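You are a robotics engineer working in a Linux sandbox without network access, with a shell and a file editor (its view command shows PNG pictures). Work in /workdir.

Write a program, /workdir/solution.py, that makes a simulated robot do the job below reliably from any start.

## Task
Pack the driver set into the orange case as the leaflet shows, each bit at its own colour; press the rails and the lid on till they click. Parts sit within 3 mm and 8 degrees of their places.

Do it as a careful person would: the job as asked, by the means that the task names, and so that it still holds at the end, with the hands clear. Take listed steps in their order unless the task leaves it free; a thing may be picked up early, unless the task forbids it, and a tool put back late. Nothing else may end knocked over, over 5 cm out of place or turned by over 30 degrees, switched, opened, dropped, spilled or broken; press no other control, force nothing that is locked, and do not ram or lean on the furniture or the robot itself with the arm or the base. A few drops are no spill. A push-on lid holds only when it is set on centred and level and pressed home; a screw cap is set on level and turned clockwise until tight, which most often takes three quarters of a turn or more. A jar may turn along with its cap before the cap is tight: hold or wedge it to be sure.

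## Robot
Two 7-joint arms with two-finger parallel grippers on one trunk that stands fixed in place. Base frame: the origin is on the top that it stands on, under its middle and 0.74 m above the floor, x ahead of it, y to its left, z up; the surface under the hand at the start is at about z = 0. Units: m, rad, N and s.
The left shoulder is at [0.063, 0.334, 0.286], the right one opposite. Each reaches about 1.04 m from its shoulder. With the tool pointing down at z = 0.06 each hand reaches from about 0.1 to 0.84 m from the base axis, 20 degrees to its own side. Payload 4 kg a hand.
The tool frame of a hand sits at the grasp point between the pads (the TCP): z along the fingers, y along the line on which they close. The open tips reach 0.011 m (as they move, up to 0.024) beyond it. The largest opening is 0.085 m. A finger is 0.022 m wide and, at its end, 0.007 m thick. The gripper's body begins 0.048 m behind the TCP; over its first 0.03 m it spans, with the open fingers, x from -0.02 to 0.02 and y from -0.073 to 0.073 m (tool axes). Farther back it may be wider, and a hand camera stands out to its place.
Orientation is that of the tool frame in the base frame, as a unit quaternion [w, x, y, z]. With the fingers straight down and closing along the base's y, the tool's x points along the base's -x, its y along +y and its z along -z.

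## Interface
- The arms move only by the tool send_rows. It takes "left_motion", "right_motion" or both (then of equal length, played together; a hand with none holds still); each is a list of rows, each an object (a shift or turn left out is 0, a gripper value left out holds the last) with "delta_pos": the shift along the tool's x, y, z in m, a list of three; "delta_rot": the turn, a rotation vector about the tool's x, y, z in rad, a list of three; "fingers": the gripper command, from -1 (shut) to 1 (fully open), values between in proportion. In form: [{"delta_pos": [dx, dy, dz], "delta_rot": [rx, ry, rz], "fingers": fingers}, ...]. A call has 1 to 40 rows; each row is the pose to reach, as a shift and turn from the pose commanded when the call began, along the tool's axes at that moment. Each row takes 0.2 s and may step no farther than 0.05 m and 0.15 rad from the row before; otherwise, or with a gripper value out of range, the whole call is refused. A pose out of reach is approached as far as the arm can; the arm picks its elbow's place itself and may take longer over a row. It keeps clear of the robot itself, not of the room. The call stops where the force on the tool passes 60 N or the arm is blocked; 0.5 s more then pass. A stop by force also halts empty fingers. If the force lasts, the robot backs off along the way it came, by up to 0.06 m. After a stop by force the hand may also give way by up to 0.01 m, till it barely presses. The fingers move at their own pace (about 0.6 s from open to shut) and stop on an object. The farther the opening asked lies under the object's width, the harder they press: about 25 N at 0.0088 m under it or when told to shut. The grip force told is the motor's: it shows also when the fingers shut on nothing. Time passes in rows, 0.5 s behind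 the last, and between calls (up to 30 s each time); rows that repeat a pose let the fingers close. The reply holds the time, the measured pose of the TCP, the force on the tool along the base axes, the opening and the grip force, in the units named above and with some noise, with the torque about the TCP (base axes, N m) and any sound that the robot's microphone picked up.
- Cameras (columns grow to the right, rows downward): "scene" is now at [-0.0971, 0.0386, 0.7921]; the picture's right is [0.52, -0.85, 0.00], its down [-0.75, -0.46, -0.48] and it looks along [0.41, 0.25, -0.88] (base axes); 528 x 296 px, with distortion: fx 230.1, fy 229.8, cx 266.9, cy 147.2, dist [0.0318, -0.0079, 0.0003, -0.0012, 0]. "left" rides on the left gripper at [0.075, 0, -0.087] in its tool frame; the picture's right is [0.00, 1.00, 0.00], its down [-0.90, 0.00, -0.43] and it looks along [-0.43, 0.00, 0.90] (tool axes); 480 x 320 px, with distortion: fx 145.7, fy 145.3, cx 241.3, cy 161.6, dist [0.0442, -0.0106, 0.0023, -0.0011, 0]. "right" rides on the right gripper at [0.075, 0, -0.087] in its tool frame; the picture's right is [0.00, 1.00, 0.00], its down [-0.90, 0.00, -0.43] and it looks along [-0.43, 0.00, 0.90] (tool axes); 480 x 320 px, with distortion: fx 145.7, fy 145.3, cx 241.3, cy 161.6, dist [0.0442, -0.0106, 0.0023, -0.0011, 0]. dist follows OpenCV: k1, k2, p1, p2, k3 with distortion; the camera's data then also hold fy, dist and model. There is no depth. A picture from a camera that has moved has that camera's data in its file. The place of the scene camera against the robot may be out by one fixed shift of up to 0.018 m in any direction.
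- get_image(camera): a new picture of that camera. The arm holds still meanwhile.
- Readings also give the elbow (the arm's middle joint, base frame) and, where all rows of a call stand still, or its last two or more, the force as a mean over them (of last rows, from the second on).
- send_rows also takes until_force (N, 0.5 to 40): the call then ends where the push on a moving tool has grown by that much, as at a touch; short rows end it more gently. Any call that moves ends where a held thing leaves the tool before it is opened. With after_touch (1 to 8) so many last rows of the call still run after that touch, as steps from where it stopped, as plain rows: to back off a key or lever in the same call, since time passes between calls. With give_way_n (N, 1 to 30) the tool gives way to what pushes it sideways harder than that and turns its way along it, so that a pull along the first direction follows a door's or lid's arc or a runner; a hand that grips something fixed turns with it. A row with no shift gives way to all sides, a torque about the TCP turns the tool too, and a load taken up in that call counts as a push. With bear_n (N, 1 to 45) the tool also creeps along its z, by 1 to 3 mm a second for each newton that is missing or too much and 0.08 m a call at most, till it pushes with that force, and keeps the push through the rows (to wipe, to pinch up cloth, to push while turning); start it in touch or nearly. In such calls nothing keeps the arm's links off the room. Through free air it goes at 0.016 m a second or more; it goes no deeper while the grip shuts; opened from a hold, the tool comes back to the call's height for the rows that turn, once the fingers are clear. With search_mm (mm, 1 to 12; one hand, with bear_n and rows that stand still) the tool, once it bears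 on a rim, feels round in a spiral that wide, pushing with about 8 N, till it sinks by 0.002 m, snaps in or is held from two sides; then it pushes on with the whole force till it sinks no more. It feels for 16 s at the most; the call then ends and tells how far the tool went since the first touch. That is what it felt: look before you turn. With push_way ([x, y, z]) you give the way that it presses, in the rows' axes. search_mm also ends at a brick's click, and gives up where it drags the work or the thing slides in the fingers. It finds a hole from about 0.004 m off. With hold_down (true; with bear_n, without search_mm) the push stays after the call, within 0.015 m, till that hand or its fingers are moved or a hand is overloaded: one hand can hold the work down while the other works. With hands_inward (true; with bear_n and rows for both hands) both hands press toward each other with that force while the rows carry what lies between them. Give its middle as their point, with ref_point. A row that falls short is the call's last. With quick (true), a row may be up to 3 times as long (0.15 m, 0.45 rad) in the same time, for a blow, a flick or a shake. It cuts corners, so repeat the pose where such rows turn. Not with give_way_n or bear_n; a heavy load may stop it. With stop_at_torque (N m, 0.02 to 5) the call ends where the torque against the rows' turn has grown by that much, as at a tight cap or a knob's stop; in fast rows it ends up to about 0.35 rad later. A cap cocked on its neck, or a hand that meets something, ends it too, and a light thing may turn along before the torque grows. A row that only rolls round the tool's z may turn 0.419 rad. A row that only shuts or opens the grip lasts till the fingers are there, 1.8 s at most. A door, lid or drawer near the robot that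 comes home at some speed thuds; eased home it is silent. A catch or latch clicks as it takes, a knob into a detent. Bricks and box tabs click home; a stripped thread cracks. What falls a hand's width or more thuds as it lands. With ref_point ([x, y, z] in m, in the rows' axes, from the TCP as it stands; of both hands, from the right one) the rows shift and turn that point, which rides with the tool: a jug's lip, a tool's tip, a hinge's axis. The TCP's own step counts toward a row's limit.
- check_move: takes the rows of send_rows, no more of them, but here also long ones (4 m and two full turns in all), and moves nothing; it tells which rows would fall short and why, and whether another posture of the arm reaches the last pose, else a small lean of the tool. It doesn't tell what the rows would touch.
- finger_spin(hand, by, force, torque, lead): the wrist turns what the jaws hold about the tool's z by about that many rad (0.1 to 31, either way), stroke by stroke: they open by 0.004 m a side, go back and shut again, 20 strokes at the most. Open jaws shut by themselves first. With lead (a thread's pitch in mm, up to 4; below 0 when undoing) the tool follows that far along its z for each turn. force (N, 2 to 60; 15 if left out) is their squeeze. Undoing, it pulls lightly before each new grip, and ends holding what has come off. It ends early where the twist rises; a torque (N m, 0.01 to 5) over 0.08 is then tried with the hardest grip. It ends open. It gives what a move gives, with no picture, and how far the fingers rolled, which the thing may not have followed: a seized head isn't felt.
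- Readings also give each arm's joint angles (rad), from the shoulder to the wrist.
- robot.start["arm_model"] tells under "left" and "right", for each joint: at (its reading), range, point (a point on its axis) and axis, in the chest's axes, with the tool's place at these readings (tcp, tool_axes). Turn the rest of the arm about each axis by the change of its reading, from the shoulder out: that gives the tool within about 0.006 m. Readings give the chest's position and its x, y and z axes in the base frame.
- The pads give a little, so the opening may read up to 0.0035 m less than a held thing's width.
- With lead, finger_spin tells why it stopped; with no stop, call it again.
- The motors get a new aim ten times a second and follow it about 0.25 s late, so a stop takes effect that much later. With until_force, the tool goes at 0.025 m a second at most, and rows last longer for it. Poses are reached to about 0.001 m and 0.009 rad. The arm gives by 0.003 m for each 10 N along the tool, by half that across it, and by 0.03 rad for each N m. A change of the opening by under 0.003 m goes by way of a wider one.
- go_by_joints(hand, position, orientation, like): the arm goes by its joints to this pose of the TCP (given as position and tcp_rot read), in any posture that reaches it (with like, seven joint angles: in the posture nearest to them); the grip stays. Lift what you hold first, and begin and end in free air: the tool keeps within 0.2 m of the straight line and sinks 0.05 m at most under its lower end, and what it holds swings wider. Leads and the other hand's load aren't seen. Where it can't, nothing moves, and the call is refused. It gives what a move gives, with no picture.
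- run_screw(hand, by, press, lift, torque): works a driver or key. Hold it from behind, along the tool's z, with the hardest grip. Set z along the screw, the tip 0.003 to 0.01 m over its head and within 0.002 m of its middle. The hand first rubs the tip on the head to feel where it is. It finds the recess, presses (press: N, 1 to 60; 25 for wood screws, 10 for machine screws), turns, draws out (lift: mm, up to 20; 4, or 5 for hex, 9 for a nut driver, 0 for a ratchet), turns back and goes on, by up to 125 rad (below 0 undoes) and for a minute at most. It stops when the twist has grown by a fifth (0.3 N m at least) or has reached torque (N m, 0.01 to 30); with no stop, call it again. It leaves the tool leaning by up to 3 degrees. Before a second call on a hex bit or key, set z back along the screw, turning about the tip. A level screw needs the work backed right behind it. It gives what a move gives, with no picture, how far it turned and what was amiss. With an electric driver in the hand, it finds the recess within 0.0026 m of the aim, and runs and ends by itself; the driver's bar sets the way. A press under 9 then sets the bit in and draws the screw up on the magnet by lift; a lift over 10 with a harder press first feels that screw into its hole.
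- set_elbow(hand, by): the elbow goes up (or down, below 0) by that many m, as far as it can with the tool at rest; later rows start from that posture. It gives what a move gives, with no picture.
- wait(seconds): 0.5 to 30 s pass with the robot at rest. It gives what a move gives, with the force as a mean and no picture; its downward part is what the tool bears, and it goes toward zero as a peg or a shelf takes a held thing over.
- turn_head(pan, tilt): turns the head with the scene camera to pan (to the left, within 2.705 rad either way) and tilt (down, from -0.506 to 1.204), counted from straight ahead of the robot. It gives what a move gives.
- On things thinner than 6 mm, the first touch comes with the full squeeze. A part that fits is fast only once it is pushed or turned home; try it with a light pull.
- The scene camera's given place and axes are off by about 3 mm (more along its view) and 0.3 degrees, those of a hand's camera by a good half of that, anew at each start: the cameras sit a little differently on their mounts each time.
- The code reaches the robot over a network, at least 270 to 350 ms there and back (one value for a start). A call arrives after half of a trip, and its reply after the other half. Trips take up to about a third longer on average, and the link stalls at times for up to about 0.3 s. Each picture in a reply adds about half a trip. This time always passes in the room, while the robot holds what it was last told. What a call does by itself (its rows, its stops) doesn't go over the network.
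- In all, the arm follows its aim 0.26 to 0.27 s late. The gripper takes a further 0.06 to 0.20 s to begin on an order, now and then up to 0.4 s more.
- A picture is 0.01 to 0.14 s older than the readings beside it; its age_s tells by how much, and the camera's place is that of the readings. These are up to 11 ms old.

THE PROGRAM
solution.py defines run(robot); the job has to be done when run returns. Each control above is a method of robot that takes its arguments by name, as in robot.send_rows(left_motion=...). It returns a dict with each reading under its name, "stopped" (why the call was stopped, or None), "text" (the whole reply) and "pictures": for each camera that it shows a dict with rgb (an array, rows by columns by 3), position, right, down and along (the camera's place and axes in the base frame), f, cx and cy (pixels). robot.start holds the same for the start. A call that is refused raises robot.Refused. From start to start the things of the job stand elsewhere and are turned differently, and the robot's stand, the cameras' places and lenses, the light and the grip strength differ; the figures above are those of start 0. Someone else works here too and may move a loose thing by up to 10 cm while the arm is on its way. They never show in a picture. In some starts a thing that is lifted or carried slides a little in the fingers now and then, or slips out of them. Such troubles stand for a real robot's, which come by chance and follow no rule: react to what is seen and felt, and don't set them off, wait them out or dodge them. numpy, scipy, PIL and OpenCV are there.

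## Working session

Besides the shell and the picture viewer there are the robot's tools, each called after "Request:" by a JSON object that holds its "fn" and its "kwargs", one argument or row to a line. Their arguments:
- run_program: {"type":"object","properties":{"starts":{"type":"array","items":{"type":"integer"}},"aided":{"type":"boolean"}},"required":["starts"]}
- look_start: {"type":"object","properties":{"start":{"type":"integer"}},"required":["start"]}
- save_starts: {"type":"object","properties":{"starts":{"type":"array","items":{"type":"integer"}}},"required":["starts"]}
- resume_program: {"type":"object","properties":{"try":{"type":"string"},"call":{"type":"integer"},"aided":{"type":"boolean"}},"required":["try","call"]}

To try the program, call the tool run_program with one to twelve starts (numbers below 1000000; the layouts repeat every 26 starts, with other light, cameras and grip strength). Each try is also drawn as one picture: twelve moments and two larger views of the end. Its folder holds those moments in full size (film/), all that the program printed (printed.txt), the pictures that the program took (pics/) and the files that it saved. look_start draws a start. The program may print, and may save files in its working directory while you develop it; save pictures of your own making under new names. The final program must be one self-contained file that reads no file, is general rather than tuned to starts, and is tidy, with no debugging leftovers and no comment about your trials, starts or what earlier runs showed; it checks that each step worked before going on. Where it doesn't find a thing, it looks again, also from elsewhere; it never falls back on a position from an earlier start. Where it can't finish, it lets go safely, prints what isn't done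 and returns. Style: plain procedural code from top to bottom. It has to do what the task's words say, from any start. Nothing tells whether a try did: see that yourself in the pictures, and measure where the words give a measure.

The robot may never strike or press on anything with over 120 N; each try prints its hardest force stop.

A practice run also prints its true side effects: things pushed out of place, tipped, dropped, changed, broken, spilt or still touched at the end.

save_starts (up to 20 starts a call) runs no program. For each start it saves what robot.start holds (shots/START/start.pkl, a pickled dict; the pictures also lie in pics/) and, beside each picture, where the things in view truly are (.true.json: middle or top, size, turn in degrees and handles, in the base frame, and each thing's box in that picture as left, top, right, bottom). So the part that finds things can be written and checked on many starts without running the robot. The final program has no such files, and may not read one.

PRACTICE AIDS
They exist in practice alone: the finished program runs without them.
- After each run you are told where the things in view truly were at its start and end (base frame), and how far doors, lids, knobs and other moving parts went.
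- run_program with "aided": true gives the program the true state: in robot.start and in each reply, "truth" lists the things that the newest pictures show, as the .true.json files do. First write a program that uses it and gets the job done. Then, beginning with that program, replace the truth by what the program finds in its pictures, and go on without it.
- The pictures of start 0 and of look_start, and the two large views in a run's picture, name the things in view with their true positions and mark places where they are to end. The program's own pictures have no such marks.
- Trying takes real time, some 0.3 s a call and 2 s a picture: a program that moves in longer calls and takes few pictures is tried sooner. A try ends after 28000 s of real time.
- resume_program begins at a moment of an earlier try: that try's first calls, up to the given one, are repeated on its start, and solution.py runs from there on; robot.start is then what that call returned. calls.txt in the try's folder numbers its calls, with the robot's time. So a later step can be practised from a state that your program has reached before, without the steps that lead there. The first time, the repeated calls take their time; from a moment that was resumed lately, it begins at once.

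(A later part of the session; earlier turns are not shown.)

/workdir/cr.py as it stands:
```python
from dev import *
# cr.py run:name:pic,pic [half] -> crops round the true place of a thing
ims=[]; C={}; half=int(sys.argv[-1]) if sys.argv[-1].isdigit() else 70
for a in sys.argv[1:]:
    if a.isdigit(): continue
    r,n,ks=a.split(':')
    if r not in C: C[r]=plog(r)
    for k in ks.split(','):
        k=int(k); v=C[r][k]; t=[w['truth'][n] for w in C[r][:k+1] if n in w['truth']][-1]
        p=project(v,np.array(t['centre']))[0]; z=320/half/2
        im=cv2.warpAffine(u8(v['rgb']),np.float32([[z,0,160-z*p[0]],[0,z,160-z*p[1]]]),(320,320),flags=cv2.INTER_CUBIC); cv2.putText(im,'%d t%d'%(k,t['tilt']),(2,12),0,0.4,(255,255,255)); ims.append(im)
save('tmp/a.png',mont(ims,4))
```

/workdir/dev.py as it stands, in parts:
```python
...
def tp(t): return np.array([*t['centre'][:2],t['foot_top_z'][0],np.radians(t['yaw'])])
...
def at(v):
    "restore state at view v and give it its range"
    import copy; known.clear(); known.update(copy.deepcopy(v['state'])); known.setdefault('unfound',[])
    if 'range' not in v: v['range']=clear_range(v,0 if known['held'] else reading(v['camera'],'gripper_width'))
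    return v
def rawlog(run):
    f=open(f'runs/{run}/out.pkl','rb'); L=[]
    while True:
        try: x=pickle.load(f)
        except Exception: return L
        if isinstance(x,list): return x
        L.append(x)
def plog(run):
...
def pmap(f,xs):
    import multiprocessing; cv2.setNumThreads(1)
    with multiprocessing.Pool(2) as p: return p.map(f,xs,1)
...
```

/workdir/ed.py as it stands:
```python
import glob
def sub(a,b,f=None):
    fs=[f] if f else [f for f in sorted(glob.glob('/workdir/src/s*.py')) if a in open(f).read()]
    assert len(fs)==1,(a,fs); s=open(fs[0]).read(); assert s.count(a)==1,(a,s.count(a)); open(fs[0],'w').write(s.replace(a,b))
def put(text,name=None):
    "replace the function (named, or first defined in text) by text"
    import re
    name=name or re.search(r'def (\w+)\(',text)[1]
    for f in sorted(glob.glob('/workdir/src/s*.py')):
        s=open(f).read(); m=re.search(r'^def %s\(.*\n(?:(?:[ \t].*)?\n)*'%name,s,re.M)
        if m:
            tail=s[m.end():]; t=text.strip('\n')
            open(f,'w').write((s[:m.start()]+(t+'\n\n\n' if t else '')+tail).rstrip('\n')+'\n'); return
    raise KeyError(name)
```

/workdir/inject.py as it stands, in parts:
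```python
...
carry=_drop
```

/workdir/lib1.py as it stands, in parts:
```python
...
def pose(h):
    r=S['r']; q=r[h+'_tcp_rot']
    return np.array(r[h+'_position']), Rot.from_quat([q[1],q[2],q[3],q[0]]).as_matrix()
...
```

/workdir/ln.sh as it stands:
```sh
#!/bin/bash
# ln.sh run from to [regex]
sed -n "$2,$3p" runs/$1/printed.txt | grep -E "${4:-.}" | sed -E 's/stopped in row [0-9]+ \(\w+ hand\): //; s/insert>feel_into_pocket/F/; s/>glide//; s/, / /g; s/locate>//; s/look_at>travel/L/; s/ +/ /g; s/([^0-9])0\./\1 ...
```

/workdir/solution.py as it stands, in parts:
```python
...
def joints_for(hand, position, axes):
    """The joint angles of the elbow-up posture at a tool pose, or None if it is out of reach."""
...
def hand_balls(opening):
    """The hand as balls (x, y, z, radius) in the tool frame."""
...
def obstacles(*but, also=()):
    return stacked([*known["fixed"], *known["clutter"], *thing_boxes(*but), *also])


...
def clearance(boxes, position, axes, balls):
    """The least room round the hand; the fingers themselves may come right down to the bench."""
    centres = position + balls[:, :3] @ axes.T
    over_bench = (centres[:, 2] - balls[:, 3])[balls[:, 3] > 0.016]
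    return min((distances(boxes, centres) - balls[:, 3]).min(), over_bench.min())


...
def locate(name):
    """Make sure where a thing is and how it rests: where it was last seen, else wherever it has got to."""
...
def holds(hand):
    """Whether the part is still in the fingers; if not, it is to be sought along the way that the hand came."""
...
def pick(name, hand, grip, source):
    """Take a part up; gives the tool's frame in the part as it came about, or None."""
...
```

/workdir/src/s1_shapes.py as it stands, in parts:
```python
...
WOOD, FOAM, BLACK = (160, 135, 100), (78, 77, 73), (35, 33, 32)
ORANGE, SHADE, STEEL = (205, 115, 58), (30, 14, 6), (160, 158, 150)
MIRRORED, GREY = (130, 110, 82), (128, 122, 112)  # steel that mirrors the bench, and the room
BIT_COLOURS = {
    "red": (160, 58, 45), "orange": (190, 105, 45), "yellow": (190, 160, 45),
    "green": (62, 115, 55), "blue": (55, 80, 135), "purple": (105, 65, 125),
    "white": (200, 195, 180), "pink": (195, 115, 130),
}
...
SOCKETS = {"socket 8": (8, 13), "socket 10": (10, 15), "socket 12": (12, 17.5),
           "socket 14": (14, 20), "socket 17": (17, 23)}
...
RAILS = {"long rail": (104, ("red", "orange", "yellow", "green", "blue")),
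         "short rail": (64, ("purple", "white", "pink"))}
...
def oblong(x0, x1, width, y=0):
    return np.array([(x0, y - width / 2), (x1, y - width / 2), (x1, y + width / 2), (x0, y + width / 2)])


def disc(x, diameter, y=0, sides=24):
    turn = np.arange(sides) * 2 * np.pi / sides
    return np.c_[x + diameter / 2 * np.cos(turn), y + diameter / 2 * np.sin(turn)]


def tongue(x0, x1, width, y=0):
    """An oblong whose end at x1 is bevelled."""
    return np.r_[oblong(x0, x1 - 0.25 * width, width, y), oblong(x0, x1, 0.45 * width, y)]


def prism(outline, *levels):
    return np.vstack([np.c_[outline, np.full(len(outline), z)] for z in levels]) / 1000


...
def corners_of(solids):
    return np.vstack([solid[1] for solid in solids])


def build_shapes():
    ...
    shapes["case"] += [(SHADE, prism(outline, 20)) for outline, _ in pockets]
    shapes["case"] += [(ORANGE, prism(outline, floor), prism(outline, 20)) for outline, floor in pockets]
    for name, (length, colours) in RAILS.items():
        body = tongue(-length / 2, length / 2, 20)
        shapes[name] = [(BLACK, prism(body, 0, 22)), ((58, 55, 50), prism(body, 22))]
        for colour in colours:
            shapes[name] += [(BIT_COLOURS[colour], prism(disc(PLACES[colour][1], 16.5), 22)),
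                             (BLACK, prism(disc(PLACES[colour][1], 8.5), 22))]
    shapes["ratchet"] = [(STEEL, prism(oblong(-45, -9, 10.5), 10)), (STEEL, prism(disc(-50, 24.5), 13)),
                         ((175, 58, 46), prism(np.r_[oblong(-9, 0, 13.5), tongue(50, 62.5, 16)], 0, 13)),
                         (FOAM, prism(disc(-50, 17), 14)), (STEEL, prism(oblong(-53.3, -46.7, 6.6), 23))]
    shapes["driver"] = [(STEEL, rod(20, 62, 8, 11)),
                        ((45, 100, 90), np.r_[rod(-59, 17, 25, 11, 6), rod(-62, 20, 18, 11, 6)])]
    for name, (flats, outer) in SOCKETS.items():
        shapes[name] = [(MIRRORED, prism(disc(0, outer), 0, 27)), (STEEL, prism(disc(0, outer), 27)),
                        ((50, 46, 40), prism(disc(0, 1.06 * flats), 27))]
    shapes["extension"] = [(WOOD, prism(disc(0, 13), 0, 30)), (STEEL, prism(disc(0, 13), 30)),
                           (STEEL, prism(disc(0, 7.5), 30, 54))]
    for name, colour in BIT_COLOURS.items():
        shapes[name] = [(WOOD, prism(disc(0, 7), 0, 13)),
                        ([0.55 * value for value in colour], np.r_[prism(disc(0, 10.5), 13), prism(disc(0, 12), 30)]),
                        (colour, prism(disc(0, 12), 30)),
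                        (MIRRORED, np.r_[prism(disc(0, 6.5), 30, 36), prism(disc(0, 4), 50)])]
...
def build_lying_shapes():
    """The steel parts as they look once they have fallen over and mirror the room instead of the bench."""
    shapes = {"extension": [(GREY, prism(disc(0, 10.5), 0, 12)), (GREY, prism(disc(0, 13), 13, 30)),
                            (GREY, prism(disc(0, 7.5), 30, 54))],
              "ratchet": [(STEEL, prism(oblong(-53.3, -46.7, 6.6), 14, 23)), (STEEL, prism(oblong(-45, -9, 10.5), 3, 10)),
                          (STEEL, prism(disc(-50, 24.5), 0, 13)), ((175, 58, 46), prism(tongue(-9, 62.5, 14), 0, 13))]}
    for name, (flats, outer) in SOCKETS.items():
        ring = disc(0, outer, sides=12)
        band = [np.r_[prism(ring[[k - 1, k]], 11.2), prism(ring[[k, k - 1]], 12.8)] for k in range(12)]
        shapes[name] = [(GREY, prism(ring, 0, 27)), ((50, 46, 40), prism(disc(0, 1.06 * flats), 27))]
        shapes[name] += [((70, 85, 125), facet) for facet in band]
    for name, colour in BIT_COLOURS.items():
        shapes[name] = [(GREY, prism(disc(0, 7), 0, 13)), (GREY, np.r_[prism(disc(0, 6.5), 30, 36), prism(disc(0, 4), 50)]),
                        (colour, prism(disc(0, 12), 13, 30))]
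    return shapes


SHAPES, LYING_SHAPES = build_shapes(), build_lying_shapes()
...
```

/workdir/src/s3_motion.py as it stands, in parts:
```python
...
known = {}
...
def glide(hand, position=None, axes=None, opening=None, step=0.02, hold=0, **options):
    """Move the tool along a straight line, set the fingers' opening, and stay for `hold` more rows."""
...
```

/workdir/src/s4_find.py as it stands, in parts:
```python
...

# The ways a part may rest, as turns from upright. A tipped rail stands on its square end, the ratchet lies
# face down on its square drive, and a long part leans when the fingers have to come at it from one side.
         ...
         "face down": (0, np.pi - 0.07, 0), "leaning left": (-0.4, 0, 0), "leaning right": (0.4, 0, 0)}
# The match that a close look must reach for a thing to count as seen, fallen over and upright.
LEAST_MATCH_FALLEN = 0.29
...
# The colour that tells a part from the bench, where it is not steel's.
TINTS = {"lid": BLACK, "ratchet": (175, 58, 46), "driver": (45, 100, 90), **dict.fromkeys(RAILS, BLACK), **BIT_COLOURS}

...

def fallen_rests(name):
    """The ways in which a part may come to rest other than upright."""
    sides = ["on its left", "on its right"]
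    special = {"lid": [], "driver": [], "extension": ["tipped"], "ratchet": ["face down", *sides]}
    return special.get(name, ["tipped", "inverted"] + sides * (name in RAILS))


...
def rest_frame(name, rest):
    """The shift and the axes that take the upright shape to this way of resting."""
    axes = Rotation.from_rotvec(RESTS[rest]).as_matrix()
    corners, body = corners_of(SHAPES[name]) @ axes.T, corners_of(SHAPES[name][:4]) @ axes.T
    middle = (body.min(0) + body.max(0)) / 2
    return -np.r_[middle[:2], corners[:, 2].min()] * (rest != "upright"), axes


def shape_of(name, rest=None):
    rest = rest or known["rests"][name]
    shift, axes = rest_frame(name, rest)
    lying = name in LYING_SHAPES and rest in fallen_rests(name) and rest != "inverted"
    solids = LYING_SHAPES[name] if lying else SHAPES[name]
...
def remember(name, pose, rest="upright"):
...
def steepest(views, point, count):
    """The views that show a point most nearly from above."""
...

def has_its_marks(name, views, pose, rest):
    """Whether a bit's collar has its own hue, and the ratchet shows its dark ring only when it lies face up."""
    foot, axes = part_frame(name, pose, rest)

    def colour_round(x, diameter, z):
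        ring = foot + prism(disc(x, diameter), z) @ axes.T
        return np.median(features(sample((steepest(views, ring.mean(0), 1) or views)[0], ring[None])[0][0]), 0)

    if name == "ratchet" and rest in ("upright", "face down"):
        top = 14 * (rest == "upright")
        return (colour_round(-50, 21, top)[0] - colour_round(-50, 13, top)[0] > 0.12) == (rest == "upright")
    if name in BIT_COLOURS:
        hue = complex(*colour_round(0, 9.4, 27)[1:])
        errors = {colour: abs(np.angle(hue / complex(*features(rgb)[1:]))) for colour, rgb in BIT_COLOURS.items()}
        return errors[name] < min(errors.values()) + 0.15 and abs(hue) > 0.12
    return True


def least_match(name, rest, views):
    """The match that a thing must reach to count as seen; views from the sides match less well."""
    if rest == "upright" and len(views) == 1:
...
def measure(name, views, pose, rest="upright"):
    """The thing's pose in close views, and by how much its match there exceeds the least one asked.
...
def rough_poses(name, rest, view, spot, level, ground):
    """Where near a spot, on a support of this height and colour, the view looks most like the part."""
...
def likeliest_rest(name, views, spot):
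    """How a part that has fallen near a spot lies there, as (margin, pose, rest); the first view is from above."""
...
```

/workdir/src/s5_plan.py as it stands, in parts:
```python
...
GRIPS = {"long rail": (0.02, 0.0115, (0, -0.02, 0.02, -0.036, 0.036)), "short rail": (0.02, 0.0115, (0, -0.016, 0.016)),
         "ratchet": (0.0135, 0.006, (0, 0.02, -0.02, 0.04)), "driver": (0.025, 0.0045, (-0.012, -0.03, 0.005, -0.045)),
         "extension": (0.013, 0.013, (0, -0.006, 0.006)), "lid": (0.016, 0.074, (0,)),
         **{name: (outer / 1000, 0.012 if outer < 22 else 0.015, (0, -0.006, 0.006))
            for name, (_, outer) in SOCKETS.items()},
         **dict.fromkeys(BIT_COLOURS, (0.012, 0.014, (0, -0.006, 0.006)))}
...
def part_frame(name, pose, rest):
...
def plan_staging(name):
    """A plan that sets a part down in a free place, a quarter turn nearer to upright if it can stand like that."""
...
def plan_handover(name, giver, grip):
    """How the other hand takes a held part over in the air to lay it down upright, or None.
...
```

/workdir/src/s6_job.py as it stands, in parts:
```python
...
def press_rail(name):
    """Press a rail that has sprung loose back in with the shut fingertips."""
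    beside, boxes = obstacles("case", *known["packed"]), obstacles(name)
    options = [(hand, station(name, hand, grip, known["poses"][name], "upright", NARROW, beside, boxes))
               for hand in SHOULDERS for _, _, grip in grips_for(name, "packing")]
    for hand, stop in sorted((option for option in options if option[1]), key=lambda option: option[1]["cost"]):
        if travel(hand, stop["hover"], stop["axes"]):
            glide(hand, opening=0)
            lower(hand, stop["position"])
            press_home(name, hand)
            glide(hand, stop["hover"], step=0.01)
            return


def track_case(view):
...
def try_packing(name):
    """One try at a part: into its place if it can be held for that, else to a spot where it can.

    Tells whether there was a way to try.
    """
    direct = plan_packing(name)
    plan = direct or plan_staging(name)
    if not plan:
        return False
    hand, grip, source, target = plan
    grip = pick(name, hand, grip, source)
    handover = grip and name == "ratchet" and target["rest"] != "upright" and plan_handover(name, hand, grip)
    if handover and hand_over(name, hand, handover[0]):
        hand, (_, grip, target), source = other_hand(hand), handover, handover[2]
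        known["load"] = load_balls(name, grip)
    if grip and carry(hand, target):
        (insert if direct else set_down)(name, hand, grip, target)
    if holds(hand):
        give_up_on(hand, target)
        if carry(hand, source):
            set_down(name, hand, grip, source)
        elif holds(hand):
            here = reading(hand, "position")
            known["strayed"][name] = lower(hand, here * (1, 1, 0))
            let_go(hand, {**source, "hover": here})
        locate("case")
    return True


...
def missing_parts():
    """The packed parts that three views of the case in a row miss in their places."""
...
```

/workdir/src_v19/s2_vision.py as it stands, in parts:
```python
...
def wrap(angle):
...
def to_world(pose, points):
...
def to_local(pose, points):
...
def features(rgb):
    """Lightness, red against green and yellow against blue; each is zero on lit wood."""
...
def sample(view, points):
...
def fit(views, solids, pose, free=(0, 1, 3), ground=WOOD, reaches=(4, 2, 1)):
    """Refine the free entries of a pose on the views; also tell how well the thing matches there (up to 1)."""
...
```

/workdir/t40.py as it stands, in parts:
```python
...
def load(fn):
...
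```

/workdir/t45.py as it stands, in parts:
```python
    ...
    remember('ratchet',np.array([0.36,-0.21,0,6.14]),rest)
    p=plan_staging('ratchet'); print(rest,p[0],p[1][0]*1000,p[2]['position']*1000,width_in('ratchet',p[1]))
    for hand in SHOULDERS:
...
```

```bash
cd /workdir && W=135 ./ln.sh 020_start88 100 9999 'M ex.* [2-9] pic|hand_over>gl|hand_over>route|DROP|slipped|PACK|set_down>lower|REFUSED|CAUGHT|LOST|press_rail>(lo|pr)|rror' | sed 's/M examine | ratchet |/E/' | head -70
```

```text
DROP ratchet
The ratchet has slipped out of the fingers.
E upright 5 pic 41 margin .34 [ .2383 -.2602 . 3.1734] err .1 -.2 -.5 tilt 0
DROP ratchet
The ratchet has slipped out of the fingers.
E upright 5 pic 48 margin .34 [ .2418 -.2596 . 3.1361] err -.4 -.6 -.5 tilt 0
DROP ratchet
The ratchet has slipped out of the fingers.
E face down 5 pic 55 margin .19 [ .2425 -.2819 . .6284] err 1.5 -3.9 1.0 tilt 90
201 hand_over r 531.9 [.0601 -.6803 .3197] [-.1 .7 .3] .0338 
208 hand_over r 561.6 [.3998 -.0267 .2397] [-.6 -.3 .0] .0338 
209 hand_over r 563.1 [.3998 -.0269 .2397] [-.4 -.2 -.6] .0158 
210 hand_over l 564.5 [.3584 .0058 .2396] [-.5 .0 -.3] .0345 
211 hand_over l 566.7 [.354 .0762 .2405] [-.7 .3 .1] .0345 
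216 set_down>lower r 594.3 [.3201 -.1604 .0287] [-.7 -.7 -.5] .0158 touch
E face down 5 pic 61 margin .19 [ .2767 -.16 . 3.1281] err .7 -3.0 2.0 tilt 90
241 hand_over r 659.5 [.06 -.6799 .3199] [.4 .6 .5] .0338 
The ratchet has slipped out of the fingers.
E face down 5 pic 67 margin .20 [ .2767 -.1607 . 3.1163] err .7 -3.7 1.0 tilt 90
259 hand_over r 703.7 [.06 -.6798 .3198] [-.3 .1 .4] .0338 
266 hand_over r 730.1 [.3998 -.0267 .2403] [.2 -.7 .9] .0338 
267 hand_over r 731.3 [.3999 -.0269 .2403] [-.2 -1.2 -.1] .0161 
268 hand_over l 732.6 [.3589 .0055 .2401] [-.5 .1 -.1] .0345 
269 hand_over l 734.9 [.3541 .0755 .2398] [-.9 -.2 1.1] .0345 
274 set_down>lower r 762.6 [.3199 -.1602 .0269] [.5 .2 .5] .0161 touch
E face down 5 pic 103 margin .19 [ .2804 -.1602 . 3.1493] err .4 3.8 1.0 tilt 90
DROP ratchet
The ratchet has slipped out of the fingers.
E face down 5 pic 110 margin .20 [ .2606 -.1816 . 2.3539] err 2.6 2.4 1.0 tilt 90
398 hand_over r 1022.3 [.0596 -.6797 .3205] [.2 -.2 -.2] .034 
405 hand_over r 1045.3 [.3999 -.0265 .2399] [-.9 -.7 .2] .034 
406 hand_over r 1046.7 [.4 -.0269 .2398] [.5 .3 -.7] .0158 
407 hand_over l 1047.9 [.3585 .0058 .2399] [.2 -.4 -.9] .0342 
408 hand_over l 1050.2 [.3542 .076 .24] [.6 -.7 .3] .0342 
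413 set_down>lower r 1078.8 [.3199 -.16 .027] [-.2 -.4 .5] .0158 touch
E face down 5 pic 116 margin .19 [ .2799 -.1597 . 3.1338] err -.1 -2.7 1.0 tilt 90
438 hand_over r 1144.2 [.0601 -.6798 .3201] [.1 .3 .0] .0344 
445 hand_over r 1170.3 [.4 -.0272 .2403] [-.8 -.2 -.5] .0344 
446 hand_over r 1171.8 [.4 -.027 .2402] [-.6 -.9 -.2] .0161 
447 hand_over l 1173.2 [.3584 .0058 .2398] [.2 -.6 .3] .0346 
448 hand_over l 1175.5 [.354 .0763 .2406] [.1 .0 -.6] .0346 
453 set_down>lower r 1204.0 [.3201 -.16 .0267] [.2 -.7 -.1] .0161 touch
E face down 5 pic 122 margin .21 [ .2806 -.16 . 3.1447] err .6 3.0 1.0 tilt 90
478 hand_over r 1270.3 [.0602 -.6796 .3194] [.6 .6 .0] .0342 
485 hand_over r 1296.5 [.4 -.0266 .2398] [.0 .2 .3] .0342 
486 hand_over r 1298.0 [.4 -.0268 .2399] [.3 -.4 .3] .016 
487 hand_over l 1299.2 [.3582 .0057 .2399] [-.7 .1 1.2] .0345 
488 hand_over l 1301.4 [.3529 .0762 .2399] [.9 .1 -.1] .0345 
493 set_down>lower r 1329.2 [.3202 -.1599 .0268] [-1.0 .3 .8] .016 touch
E face down 5 pic 158 margin .21 [ .2798 -.1598 . 3.1358] err -.2 -3.8 2.0 tilt 90
585 hand_over l 1512.8 [.0599 .6804 .32] [.7 .3 .1] .0345 
590 hand_over l 1530.8 [.3197 .0269 .2396] [-.6 -.5 -.5] .0345 
591 hand_over l 1532.0 [.32 .0271 .2399] [-.7 -1.0 .1] .0161 
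592 hand_over r 1533.2 [.3615 -.006 .24] [.4 .0 -.4] .0342 
593 hand_over r 1535.5 [.3658 -.0764 .2397] [-.4 -.8 .1] .0342 
600 set_down>lower l 1560.0 [.3203 -.1598 .0301] [-.2 .2 .6] .0161 touch
PACK short rail | True 1.0 .3 .0 yaw -1 tilt 0 clicks 1 t 1626.3 call 631
CAUGHT set()
646 review>press_rail>lower r 1654.9 [.2357 .1766 .0569] [.2 .1 .2] .0 heard: snap | touch
647 review>press_rail>press_home r 1657.2 [.2357 .177 .0561] [-1.6 -.7 6.9] .0 
CAUGHT {'short rail'}
PACK white | True -.6 -.0 .0 yaw 0 tilt 0 clicks 1 t 1691.5 call 665
668 press_rail>lower r 1700.8 [.2358 .1769 .0939] [-.3 .0 -.2] .0 touch
669 press_rail>press_home r 1703.0 [.2367 .1781 .0937] [.2 -.2 8.0] .0 
```

```bash
cd /workdir && python cr.py 020_start88:ratchet:55,56,57,58,59,61,62,64 62; for s in 81 5 12; do echo $s; W=135 ./ln.sh 020_start$s 100 9999 'M ex.* [2-9] pic|DROP|PACK|REFUSED|CAUGHT|LOST|press_rail>(lo|pr)|rror' | sed 's/M examine | ratchet |/E/' | head -24; done
```

```text
81
DROP ratchet
E face down 5 pic 42 margin .17 [.3462 .0365 . 5.791 ] err 1.2 3.5 3.0 tilt 140
E face down 5 pic 48 margin .14 [.3469 .0359 . 5.7854] err 1.9 2.9 3.0 tilt 140
E face down 5 pic 54 margin .10 [.3469 .0364 . 5.7866] err .9 3.4 3.0 tilt 139
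E on its right 5 pic 92 margin .16 [.3481 .0409 . 2.6877] err 4.1 6.9 3.2 tilt 139
E face down 5 pic 144 margin .14 [.3531 .0504 . 5.7771] err 1.1 3.4 3.0 tilt 140
PACK short rail | True -.1 -.8 40.0 yaw 0 tilt 0 clicks 1 t 1197.0 call 464
CAUGHT set()
482 review>press_rail>lower l 1238.6 [.4511 .1071 .0623] [.3 -.7 1.1] .0 touch
483 review>press_rail>press_home l 1240.8 [.4515 .107 .0621] [-.7 1.0 5.7] .0 
484 review>press_rail>press_home l 1243.1 [.4516 .1068 .062] [-2.1 1.1 10.4] .0 
485 review>press_rail>press_home l 1245.4 [.4517 .1065 .0619] [-3.8 .2 14.0] .0 
CAUGHT set()
517 review>press_rail>lower l 1302.3 [.4521 .1083 .0979] [1.1 -1.2 1.8] .0 touch
518 review>press_rail>press_home l 1304.6 [.4533 .1072 .097] [-.6 -.9 7.8] .0 
519 review>press_rail>press_home l 1306.8 [.4543 .1068 .0969] [.1 -2.6 13.4] .0 
520 review>press_rail>press_home l 1309.1 [.4548 .1061 .0961] [-.1 -1.4 16.2] .0 
PACK white | True 3.8 .7 4.0 yaw 0 tilt 13 clicks 0 t 1311.0 call 521
524 press_rail>lower l 1318.4 [.4523 .1077 .0978] [-.7 -.6 .7] .0 touch
525 press_rail>press_home l 1320.7 [.4533 .1075 .0972] [.4 -.8 6.3] .0 
526 press_rail>press_home l 1323.0 [.4543 .1069 .0966] [.0 -1.2 11.2] .0 
527 press_rail>press_home l 1325.2 [.4546 .1061 .0963] [.5 -.8 16.3] .0 
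536 review>press_rail>lower l 1341.3 [.4515 .108 .0978] [.3 .6 .6] .0001 touch
537 review>press_rail>press_home l 1343.6 [.4525 .107 .097] [-.7 -.8 7.2] .0001 
5
DROP ratchet
E upright 5 pic 39 margin .37 [ .3248 -.0603 . 3.133 ] err -.3 -.3 -.5 tilt 0
DROP ratchet
E upright 5 pic 46 margin .36 [ .3253 -.0602 . 3.0766] err .2 -.2 -.5 tilt 0
DROP ratchet
E upright 5 pic 54 margin .35 [.3187 .0079 . 2.7301] err -.4 -.1 -.5 tilt 0
DROP ratchet
E on its right 5 pic 62 margin -.01 [.3336 .1475 .0069 4.6882] err 28.1 233.6 7.2 tilt 0
E upright 5 pic 69 margin .35 [ .3007 -.0861 . 2.9896] err -.5 -.1 -.5 tilt 0
PACK ratchet | True .7 -1.0 .0 yaw 0 tilt 0 clicks 0 t 649.1 call 243
PACK short rail | True -.8 -.0 .0 yaw 0 tilt 0 clicks 1 t 713.8 call 277
CAUGHT set()
296 review>press_rail>lower l 759.1 [.4066 .1025 .057] [-.1 -.3 .0] .0 heard: snap | touch
297 review>press_rail>press_home l 761.4 [.4072 .1021 .0561] [-2.3 1.1 6.6] .0 
CAUGHT {'short rail'}
PACK white | True .1 1.0 .0 yaw 0 tilt 0 clicks 1 t 798.0 call 318
321 press_rail>lower l 806.7 [.4053 .1004 .0939] [-.2 .2 1.4] .0003 touch
322 press_rail>press_home l 809.0 [.4059 .1006 .0937] [.6 -.7 6.5] .0003 
12
DROP ratchet
E upright 5 pic 40 margin .36 [ .2359 -.2124 . .9718] err -.0 .7 -.5 tilt 0
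DROP ratchet
E upright 5 pic 47 margin .32 [ .2403 -.2018 . .9726] err .4 .3 -.5 tilt 0
DROP ratchet
E upright 5 pic 54 margin .32 [ .2421 -.2088 . .9522] err .1 .3 -.5 tilt 0
DROP ratchet
E upright 5 pic 61 margin .32 [ .2328 -.2045 . 1.1267] err -.1 -.4 -.5 tilt 0
PACK short rail | True -.8 .3 .0 yaw 0 tilt 0 clicks 1 t 743.2 call 247
CAUGHT set()
265 review>press_rail>lower l 785.1 [.4475 .0876 .0627] [-.3 .8 .1] .0 touch
266 review>press_rail>press_home l 787.4 [.4478 .0872 .0626] [-2.0 .3 6.3] .0 
267 review>press_rail>press_home l 789.6 [.4478 .0867 .0624] [-3.7 2.6 13.2] .0 
268 review>press_rail>press_home l 791.9 [.4482 .0873 .0559] [-4.1 2.0 15.4] .0 heard: snap
CAUGHT {'short rail'}
PACK white | True -.8 .3 .0 yaw 0 tilt 0 clicks 1 t 825.5 call 289
292 press_rail>lower l 834.6 [.449 .0864 .094] [.3 .0 .7] .0 touch
293 press_rail>press_home l 836.8 [.4497 .0855 .0935] [.3 .2 7.0] .0 
```

View /workdir/tmp/a.png

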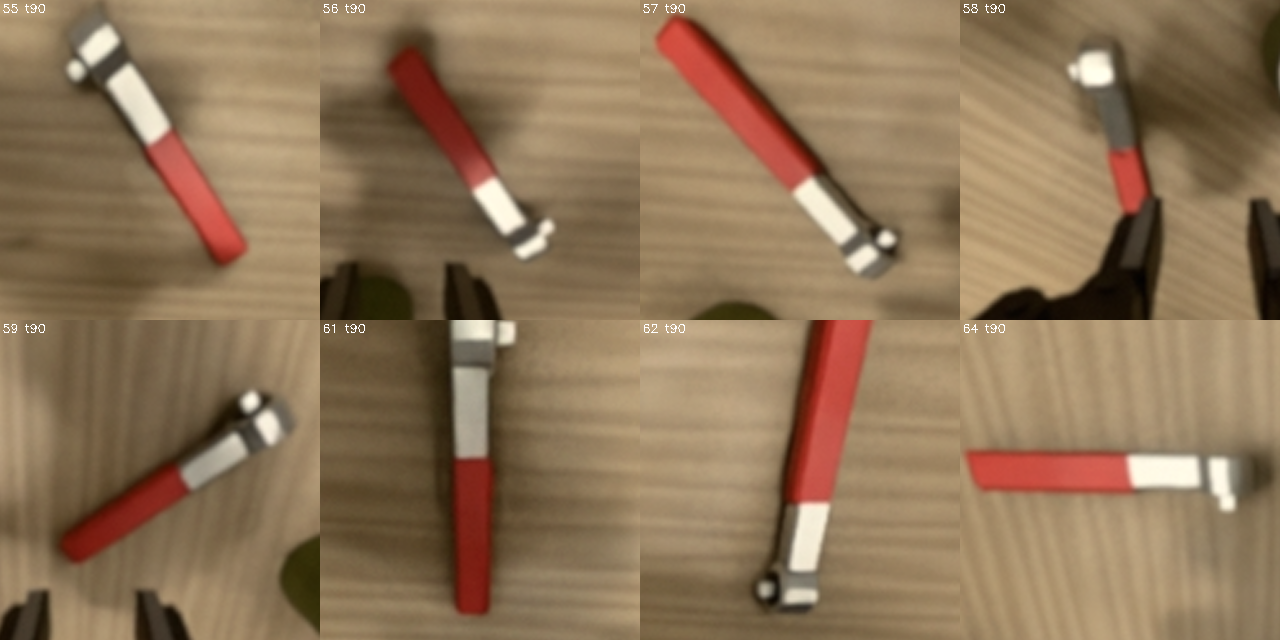

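```bash
cd /workdir && W=150 ./ln.sh 020_start81 100 330 'PLAN.*\(|pick>glide|M pick|hand_over>gl|slipped' | sed -n 7,24p; echo; W=150 ./ln.sh 020_start12 100 9999 'PLAN|DROP|stopped|heard' | head -24 | cut -c1-150; python - <<'E'
from dev import *
for k,p in enumerate(rawlog('020_start12')):
    t=p['truth'].get('extension')
    if t and t['tilt']>10: print(k,p['call'],p['stack']); break
E
```

```text
The ratchet has slipped out of the fingers.
PLAN ratchet ('right' 'pitch' [-.0 -.0] 'cost' [.14 .0] 'lift' [.04 .04] ([.3462 .0365 . 5.791 ]) ([.36 .02 . 5.7596]) 'face down' 'face down')
141 pick r 427.1 [.3474 .0364 .0658] [.0 .0 .3] .0255 
M pick>still_there | ratchet | face down pic 47 score .55 shift 2.4 err .3 5.7 10.0 -177.3 tilt 140
143 pick r 430.4 [.3462 .0366 .0246] [.5 -.6 .3] .0255 
144 pick r 431.6 [.3464 .0367 .025] [-.7 -.9 -.1] .0184 
PLAN ratchet ('right' 'pitch' [.0 .0] 'cost' [.12 .0] 'lift' [.04 .04] ([.3469 .0359 . 5.7854]) ([.36 .02 . 5.7596]) 'face down' 'face down')
158 pick r 477.7 [.3475 .0351 .0654] [.0 -.4 -.1] .0251 
M pick>still_there | ratchet | face down pic 53 score .72 shift 1.6 err 2.8 4.2 10.0 -178.6 tilt 140
160 pick r 480.9 [.3478 .0351 .0253] [.5 -.1 -.3] .0251 
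161 pick r 482.2 [.3478 .0351 .0255] [-.9 .7 .6] .0185 
PLAN ratchet ('left' 'pitch' [.0 .0] 'cost' [.14 .0] 'lift' [.04 .04] ([.3469 .0364 . 5.7866]) ([.36 .02 . 5.7596]) 'face down' 'face down')
179 pick l 538.9 [.3478 .0361 .0648] [.3 -.1 -.1] .0258 
M pick>still_there | ratchet | face down pic 59 score .64 shift 1.1 err 1.6 4.3 10.0 -175.7 tilt 139
181 pick l 542.2 [.3477 .0364 .0253] [.2 -.5 .0] .0258 
182 pick l 543.6 [.3478 .0363 .0258] [.4 1.7 .5] .0183 
PLAN ratchet ('left' 'pitch' [-.0 -.0] 'cost' [.23 .0] 'lift' [.06 .04] ([.3491 .038 . 5.8075]) ([.36 .02 . 5.7596]) 'face down' 'face down')
188 pick l 561.5 [.3498 .0375 .0855] [.3 -.3 .5] .025 

PLAN ratchet ('left' 'pitch' [-.0 -.0] 'cost' [.22 .0] 'lift' [.08 .08] ([.1002 .059 . 1.447 ]) ([ .24 -.2 . 1.0472]) 'upright' 'upright')
DROP ratchet
PLAN ratchet ('left' 'pitch' [-.0 -.0] 'cost' [.0 .0] 'lift' [.04 .08] ([ .2354 -.2126 . .9738]) ([ .24 -.2 . 1.0472]) 'upright' 'upright')
DROP ratchet
PLAN ratchet ('left' 'pitch' [-.0 -.0] 'cost' [.0 .0] 'lift' [.08 .08] ([ .2399 -.2023 . .9728]) ([ .24 -.2 . 1.0472]) 'upright' 'upright')
DROP ratchet
PLAN ratchet ('left' 'pitch' [-.0 -.0] 'cost' [.0 .0] 'lift' [.08 .08] ([ .2418 -.2092 . .952 ]) ([ .24 -.2 . 1.0472]) 'upright' 'upright')
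DROP ratchet
PLAN ratchet ('left' 'pitch' [-.0 -.0] 'cost' [.0 .0] 'lift' [.08 .04] ([ .2324 -.2049 . 1.1295]) ([.3858 .1551 .014 4.5635]) 'upright' 'upright')
221 carry>travel l 686.8 [.2846 -.1578 .1149] [.5 .4 -.5] .0002 stopped (left hand): the held thing left the tool
PLAN short rail ('right' 'pitch' [-.0 -.0] 'cost' [.0 .0] 'lift' [.04 .04] ([ .4733 -.2991 . 1.9383]) ([.4497 .0889 .01 4.5635]) 'upright' 'upright')
241 F>lower r 734.2 [.4499 .0888 .0464] [-1.0 -1.3 -.9] .0202 heard: snap | touch
253 pick r 753.6 [.4498 .0887 .0858] [.8 .3 -1.7] .0201 heard: pop
254 glide r 757.0 [.4501 .0883 .0568] [.4 -.1 .5] .0201 touch
265 review>press_rail>lower l 785.1 [.4475 .0876 .0627] [-.3 .8 .1] .0 touch
268 review>press_rail>press_home l 791.9 [.4482 .0873 .0559] [-4.1 2.0 15.4] .0 heard: snap
PLAN white ('left' 'pitch' [-.0 -.0] 'cost' [.28 .0] 'lift' [.08 .04] ([ .4469 -.0222 .008 4.6666]) ([.4483 .0867 .02 4.5539]) 'upright' 'upright')
284 F>lower l 819.5 [.4491 .0876 .0586] [1.2 .2 1.3] .012 touch
292 press_rail>lower l 834.6 [.449 .0864 .094] [.3 .0 .7] .0 touch
68 224 locate>inspect>look_at
```

```bash
cd /workdir && export OMP_NUM_THREADS=1 && cat > t46.py <<'E'
from dev import *
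import os
S=[]
def add(run,ks,rest):
    V=plog(run)
    for k in ks:
        vs=[dict(at(V[j])) for j in range(k,k+5)]; S.append((rest,vs,vs[0]['truth']['ratchet'],V[k]['state']))
add('020_start88',(41,),'upright'); add('020_start5',(39,),'upright'); add('020_start12',(40,),'upright'); add('020_start88',(55,61,103,110),'side'); add('019_start88',(50,57),'face down'); add('020_start81',(42,144),'half')
pickle.dump(S,open('tmp/rat.pkl','wb'))
E
python t46.py; cat > t47.py <<'E'
from dev import *
S=pickle.load(open('tmp/rat.pkl','rb'))
R=(175,58,46)
def setshape(h=16,n0=1,n1=15,hd=16,w=13.5,d=6.6,cap=True):
    SHAPES['ratchet']=[(STEEL, prism(oblong(-45, -9, 10.5), n1)), (STEEL, prism(disc(-50, 24.5), hd)),(R, prism(tongue(-9, 62.5, w), 0, h)),(FOAM, prism(disc(-50, 17), hd)), (STEEL, prism(oblong(-53.3, -46.7, 6.6), 24))]
    LYING_SHAPES['ratchet']=[(STEEL, prism(oblong(-53.3, -46.7, d), hd, 24)),(STEEL, prism(oblong(-45, -9, 10.5), n0, n1)),(STEEL, prism(disc(-50, 24.5), 0, hd)), (R, prism(tongue(-9, 62.5, w), 0, h))]
    rest_frame.cache_clear()
def one(s):
    rest,vs,t,st=s; at(vs[0]); out=[]; spot=np.array(t['centre'])
    for r in ['upright']+fallen_rests('ratchet'):
        c=[measure('ratchet',vs,p,r) for p in rough_poses('ratchet',r,vs[0],spot,0,WOOD)[:2]]; p,m=max(c,key=lambda x:x[1]); out.append('%.2f/%+.1f'%(m+least_match('ratchet',r,vs),1000*p[2]))
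    return rest[:4]+' '+' '.join(out)
for kw in ({},):
    setshape(**kw); print(kw); print('\n'.join(pmap(one,S)))
E
python t47.py
```

```text
{}
upri 0.76/+0.8 0.64/-3.3 0.48/-4.4 0.48/-4.4
upri 0.77/+0.1 0.59/-3.4 0.47/-5.0 0.41/-5.5
upri 0.77/+0.3 0.60/-3.8 0.45/-5.5 0.46/-4.8
side 0.40/+3.0 0.48/-0.4 0.52/-2.7 0.55/-2.4
side 0.36/+1.4 0.48/-1.4 0.58/-2.7 0.55/-2.9
side 0.37/+2.4 0.48/-0.8 0.51/-2.2 0.55/-2.0
side 0.38/+2.5 0.49/-0.3 0.53/-2.3 0.55/-2.2
face 0.50/+3.3 0.67/-0.3 0.50/-1.4 0.49/-0.9
face 0.50/+6.0 0.68/-0.6 0.52/-0.2 0.52/-0.3
half 0.38/+2.6 0.44/-0.4 0.47/-2.3 0.46/-2.2
half 0.36/+2.1 0.42/-0.8 0.46/-2.6 0.46/-2.4
```

```bash
cd /workdir && export OMP_NUM_THREADS=1 && python - <<'E'
from ed import *
import re
s=open('src/s4_find.py').read()
a=s.index('# The ways a part may rest'); b=s.index('# The match that a close look')
s=s[:a]+'''# The ways a part may rest, as turns from upright about x, then y. A tipped rail stands on its square end, a fallen
# ratchet lies with its head raised, and a long part leans when the fingers have to come at it from one side.
RESTS = {"upright": (0, 0), "tipped": (0, -np.pi / 2), "inverted": (0, np.pi),
         "on its left": (-np.pi / 2, 0), "on its right": (np.pi / 2, 0),
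         "face down": (np.pi, 0.07), "face left": (-np.pi / 2, 0.05), "face right": (np.pi / 2, 0.05),
         "leaning left": (-0.4, 0), "leaning right": (0.4, 0)}
'''+s[b:]
open('src/s4_find.py','w').write(s)
sub('Rotation.from_rotvec(RESTS[rest])','Rotation.from_euler("xy", RESTS[rest])')
put('''
def fallen_rests(name):
    """The ways in which a part may come to rest other than upright."""
    special = {"lid": [], "driver": [], "extension": ["tipped"], "ratchet": ["face down", "face left", "face right"]}
    return special.get(name, ["tipped", "inverted"] + ["on its left", "on its right"] * (name in RAILS))
''')
E
cat > t47.py <<'E'
from dev import *
S=pickle.load(open('tmp/rat.pkl','rb'))
R=(175,58,46)
def setshape(h=16,n0=1,n1=15,hd=16,w=13.5,d=6.6,var=0):
    SHAPES['ratchet']=[(STEEL, prism(oblong(-45, -9, 10.5), n1)), (STEEL, prism(disc(-50, 24.5), hd)),(R, prism(tongue(-9, 62.5, w), 0, h)),(FOAM, prism(disc(-50, 17), hd)), (STEEL, prism(oblong(-53.3, -46.7, 6.6), 24))]
    L=[(STEEL, prism(oblong(-53.3, -46.7, d), hd, 24)),(STEEL, prism(oblong(-45, -9, 10.5), n0, n1)),(STEEL, prism(disc(-50, 24.5), 0, hd)), (R, prism(tongue(-9, 62.5, w), 0, h))]
    if var:
        def side(x0,x1,y,z0,z1): return [(STEEL,np.array([(x0,y,z0),(x0,y,z1),(x1,y,z1),(x1,y,z0)])/1000),(STEEL,np.array([(x1,-y,z0),(x1,-y,z1),(x0,-y,z1),(x0,-y,z0)])/1000)]
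        L=[L[0],(FOAM,prism(disc(-50,24.5),0,hd)),(STEEL,prism(oblong(-38,-9,10.5),n0,n1)),(STEEL,prism(disc(-50,24.5)[::-1],0)),*side(-54.5,-45.5,12,0,hd),L[3]]
    LYING_SHAPES['ratchet']=L
    rest_frame.cache_clear()
def one(s):
    rest,vs,t,st=s; at(vs[0]); out=[]; spot=np.array(t['centre'])
    for r in ['upright']+fallen_rests('ratchet'):
        c=[measure('ratchet',vs,p,r) for p in rough_poses('ratchet',r,vs[0],spot,0,WOOD)[:2]]; p,m=max(c,key=lambda x:x[1]); out.append('%.2f/%+.1f'%(m+least_match('ratchet',r,vs),1000*p[2]))
    return rest[:4]+' '+' '.join(out)
for kw in ({},{'var':1}):
    setshape(**kw); print(kw); print('\n'.join(pmap(one,S[2:])))
E
python t47.py
```

```text
{}
upri 0.77/+0.3 0.60/-3.8 0.46/-1.6 0.48/-1.5
side 0.40/+3.0 0.49/-0.5 0.46/+1.2 0.57/+1.3
side 0.36/+1.4 0.47/-1.3 0.62/+0.7 0.58/+0.8
side 0.37/+2.4 0.48/-0.8 0.55/+1.7 0.59/+1.5
side 0.38/+2.5 0.49/-0.4 0.55/+1.3 0.59/+1.3
face 0.50/+3.3 0.67/-0.2 0.54/+3.0 0.53/+2.5
face 0.50/+6.0 0.68/-0.6 0.56/+2.7 0.57/+2.7
half 0.38/+2.6 0.44/-0.4 0.48/+1.2 0.48/+1.4
half 0.36/+2.1 0.42/-0.8 0.46/+0.7 0.47/+0.8
{'var': 1}
upri 0.77/+0.3 0.59/-5.0 0.32/-1.0 0.36/-0.3
side 0.40/+3.0 0.47/-0.2 0.56/+1.6 0.58/+1.5
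side 0.36/+1.4 0.44/-1.1 0.59/+1.2 0.57/+1.1
side 0.37/+2.4 0.47/-0.5 0.54/+1.5 0.57/+1.5
side 0.38/+2.5 0.49/+0.2 0.54/+1.7 0.58/+1.6
face 0.50/+3.3 0.64/-0.3 0.34/+1.1 0.32/+0.7
face 0.50/+6.0 0.64/-0.5 0.42/+2.6 0.44/+2.8
half 0.38/+2.6 0.38/-0.4 0.41/+1.7 0.40/+1.5
half 0.36/+2.1 0.36/-0.8 0.40/+1.7 0.40/+1.5
```

```bash
cd /workdir && export OMP_NUM_THREADS=1 && python - <<'E'
from ed import *
s=open('src/s1_shapes.py').read()
a=s.index('    shapes["ratchet"] = '); b=s.index('    shapes["driver"] = ')
s=s[:a]+'''    shapes["ratchet"] = [(STEEL, prism(oblong(-45, -9, 10.5), 15)), (STEEL, prism(disc(-50, 24.5), 16)),
                         (RED, prism(tongue(-9, 62.5, 13.5), 0, 16)), (FOAM, prism(disc(-50, 17), 16)),
                         (STEEL, prism(oblong(-53.3, -46.7, 6.6), 24))]
'''+s[b:]
a=s.index('''],
              "ratchet": [(STEEL'''); b=s.index('    for name, (flats, outer) in SOCKETS.items():\n        ring')
s=s[:a]+''']}
    shapes["ratchet"] = [(STEEL, prism(oblong(-53.3, -46.7, 6.6), 16, 24)), (STEEL, prism(oblong(-45, -9, 10.5), 1, 15)),
                         (STEEL, prism(disc(-50, 24.5), 0, 16)), (RED, prism(tongue(-9, 62.5, 13.5), 0, 16))]
'''+s[b:]
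s=s.replace('((45, 100, 90), np.r_[rod','(TEAL, np.r_[rod').replace('MIRRORED, GREY =','RED, TEAL = (175, 58, 46), (45, 100, 90)\nMIRRORED, GREY =')
open('src/s1_shapes.py','w').write(s)
sub('"ratchet": (175, 58, 46), "driver": (45, 100, 90)','"ratchet": RED, "driver": TEAL')
put('''
def has_its_marks(name, views, pose, rest):
    """Whether a bit or the ratchet has its own hue, and the ratchet shows its dark ring only when face up."""
    foot, axes = part_frame(name, pose, rest)

    def colour_round(x, diameter, z):
        ring = foot + prism(disc(x, diameter), z) @ axes.T
        return np.median(features(sample((steepest(views, ring.mean(0), 1) or views)[0], ring[None])[0][0]), 0)

    def is_hue(wanted, seen):
        hue = complex(*seen[1:])
        errors = {colour: abs(np.angle(hue / complex(*features(rgb)[1:]))) for colour, rgb in BIT_COLOURS.items()}
        return errors[wanted] < min(errors.values()) + 0.15 and abs(hue) > 0.12

    if name == "ratchet":
        top = 16 * (rest == "upright")
        ringed = colour_round(-50, 21, top)[0] - colour_round(-50, 13, top)[0] > 0.12
        return is_hue("red", colour_round(10, 6, 8)) and rest != ("face down" if ringed else "upright")
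    return name not in BIT_COLOURS or is_hue(name, colour_round(0, 9.4, 27))
''')
put('''
def is_overturned_ratchet(name):
    return name == "ratchet" and known["rests"][name] != "upright"


def width_in(name, grip):
    """A part's width between the fingers: its length if they hold it by its ends."""
    by_its_ends = abs(grip[1][2, 1]) > 0.5 or is_overturned_ratchet(name)  # which may lie on an edge
    return corners_of(SHAPES[name][:4])[:, 2].max() if by_its_ends else GRIPS[name][0]
''',name='width_in')
sub('grip and name == "ratchet" and target["rest"] != "upright" and plan_h','grip and is_overturned_ratchet(name) and plan_h')
sub('''back in with the shut fingertips."""''','''back in with the shut fingertips; tells whether it has clicked."""''')
sub('''            glide(hand, stop["hover"], step=0.01)
            return
''','''            glide(hand, stop["hover"], step=0.01)
            break
    return name in known["caught"]
''')
put('''
def count_as_loose(name):
    print(f"The {name} is not in its place.")
    known["packed"].remove(name)
    known["strayed"][name] = known["poses"][name][:3]


def review():
    """Check what has been packed: by sight while the case is open, and the catches by what was heard."""
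    if "lid" in known["packed"]:
        if "lid" not in known["caught"]:
            count_as_loose("lid")
        return
    for name in missing_parts():
        count_as_loose(name)
    for name, (_, colours) in RAILS.items():
        sprung = name in known["packed"] and name not in known["caught"]
        if sprung and not press_rail(name) and not set(colours) & set(known["packed"]):
            count_as_loose(name)
''',name='review')
E
cat > t48.py <<'E'
from dev import *
import os
def f(run):
    try: V=plog(run)
    except Exception as e: return []
    out=[]
    for l in open(f'runs/{run}/printed.txt'):
        m=re.match(r'M \S*(inspect|still_there) \| ratchet.*pic (\d+) score (\S+).*tilt 0',l)
        if m and float(m[3])>0.2 and int(m[2])<len(V):
            v=V[int(m[2])]
            if 'state' in v: at(v)
            T=tp(v['truth']['ratchet']); pose,sc=fit([v],SHAPES['ratchet'],T)
            out.append((m[1]=='inspect',sc,*(1000*to_local(T,pose[:3])[:2]),np.degrees(wrap(pose[3]-T[3])),has_its_marks('ratchet',[v],pose,'upright')))
    return out
A=np.array(sum(pmap(f,sorted(os.path.basename(d) for d in glob.glob('runs/01[5-9]*'))),[]))
for k in (1,0): print(len(A[A[:,0]==k]),'\n',np.percentile(A[A[:,0]==k][:,1:],[0,10,50,90,100],axis=0).T)
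S=pickle.load(open('tmp/rat.pkl','rb'))
for rest,vs,t,st in S:
    at(vs[0]); known['rests']['ratchet']='upright'; r=likeliest_rest('ratchet',vs,np.array(t['centre'])); c=corners_of(shape_of('ratchet',r[2])); print(rest,r[2],round(r[0],2),1000*(to_world(r[1],(c.min(0)+c.max(0))/2)-t['centre']))
E
python t48.py
```

```text
41 
 [[ 0.69  0.72  0.76  0.8   0.82]
 [-0.78 -0.42 -0.15  0.31  0.82]
 [-0.63 -0.48 -0.14  0.59  1.03]
 [-0.83 -0.57 -0.04  0.35  0.52]
 [ 1.    1.    1.    1.    1.  ]]
37 
 [[ 0.63  0.67  0.72  0.75  0.79]
 [-0.96 -0.68 -0.09  0.63  0.99]
 [-0.91 -0.45  0.01  0.59  0.8 ]
 [-0.63 -0.51 -0.07  0.5   0.67]
 [ 1.    1.    1.    1.    1.  ]]
upright upright 0.39 [ 0.09 -0.18  0.  ]
upright upright 0.42 [-0.37 -0.37  0.  ]
upright upright 0.41 [-0.06  0.69  0.  ]
side face right 0.27 [-0.3  -0.4   1.23]
side face left 0.32 [0.67 0.44 2.23]
side face right 0.29 [0.09 0.15 1.23]
side face right 0.29 [-0.17  0.18  1.23]
face down face down 0.38 [-0.13 -0.35  4.51]
face down face down 0.38 [-0.04  0.13  4.51]
half face right 0.17 [3.08 5.95 3.23]
half face right 0.17 [3.16 5.95 3.23]
```

```bash
cd /workdir && export OMP_NUM_THREADS=1 && python - <<'E'
from ed import *
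sub('''         "leaning left"''','''         "face half left": (-2.44, 0.07), "face half right": (2.44, 0.07),
         "leaning left"''')
put('''
def fallen_rests(name):
    """The ways in which a part may come to rest other than upright."""
    special = {"lid": [], "driver": [], "extension": ["tipped"], "ratchet": [rest for rest in RESTS if "face" in rest]}
    return special.get(name, ["tipped", "inverted"] + ["on its left", "on its right"] * (name in RAILS))
''')
E
cat > t49.py <<'E'
from dev import *
S=pickle.load(open('tmp/rat.pkl','rb'))
class R: start=pickle.load(open('shots/0/start.pkl','rb'))
for rest,vs,t,st in S[2:]:
    at(vs[0]); known['rests']['ratchet']='upright'; r=likeliest_rest('ratchet',vs,np.array(t['centre'])); c=corners_of(shape_of('ratchet',r[2])); known['robot']=R
    remember('ratchet',*r[1:]); p=plan_staging('ratchet'); h=plan_handover('ratchet',*p[:2])
    print(rest,r[2],round(r[0],2),1000*(to_world(r[1],(c.min(0)+c.max(0))/2)-t['centre']),p[1][0]*1000,h and h[1][0]*1000)
E
python t49.py
```

```text
upright upright 0.41 [-0.06  0.69  0.  ] [ 0.  0. 30.] None
side face right 0.27 [-0.3  -0.4   1.23] [-0.8  15.98  8.  ] [40.  0. 27.]
side face left 0.32 [0.67 0.44 2.23] [ -0.8  -15.98   8.  ] [40.  0. 27.]
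side face right 0.29 [0.09 0.15 1.23] [-0.8  15.98  8.  ] [40.  0. 27.]
side face right 0.29 [-0.17  0.18  1.23] [-0.8  15.98  8.  ] [40.  0. 27.]
face down face down 0.38 [-0.13 -0.35  4.51] [-1.31  0.   -4.74] [40.  0. 27.]
face down face down 0.38 [-0.04  0.13  4.51] [-1.31  0.   -4.74] [40.  0. 27.]
half face half left 0.22 [0.84 2.51 7.03] [-1.12 -8.95  0.67] [40.  0. 27.]
half face half left 0.21 [0.85 2.52 7.03] [-1.12 -8.95  0.67] [40.  0. 27.]
```

```bash
cd /workdir && export OMP_NUM_THREADS=1 && cat > test_ho.py <<'E'
def _toss(name,roll):
    if not locate(name): return print('LOST')
    hand,grip,source,target=plan_staging(name); grip=pick(name,hand,grip,source)
    if not (grip and carry(hand,target)): return
    p,a=known['aims'][hand]
    for r in (roll,-roll,.8*roll,-.8*roll):
        b=a@Rotation.from_rotvec((r,0,0)).as_matrix()
        if all(joints_for(hand,np.r_[p[:2],0.12],a@Rotation.from_rotvec((r*s,0,0)).as_matrix()) is not None for s in (.25,.5,.75,1)) and clearance(obstacles(name),np.r_[p[:2],0.1],b,hand_balls(0.04))>0.005:
            glide(hand,np.r_[p[:2],0.13]); glide(hand,np.r_[p[:2],0.1],b); break
    glide(hand,opening=0.03,hold=1); glide(hand,np.r_[p[:2],0.13],a); glide(hand,opening=0); glide(hand,opening=0,hold=2); print('DROP',name); holds(hand)
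_pack_all=pack_all
def pack_all():
    _DONE.add('ratchet')
    for roll in (1.5,1.3,1.1):
        _toss('ratchet',roll)
        if not locate('ratchet') or known['rests']['ratchet']!='upright': break
        known['strayed'].pop('ratchet',None)
    _pack_all()
_DROP=dict(p=0.12); _LIMIT=3400
E
cat src/s*.py harness.py inject.py test_ho.py > solution.py && python -c "import solution"
```

```text
(no output)
```

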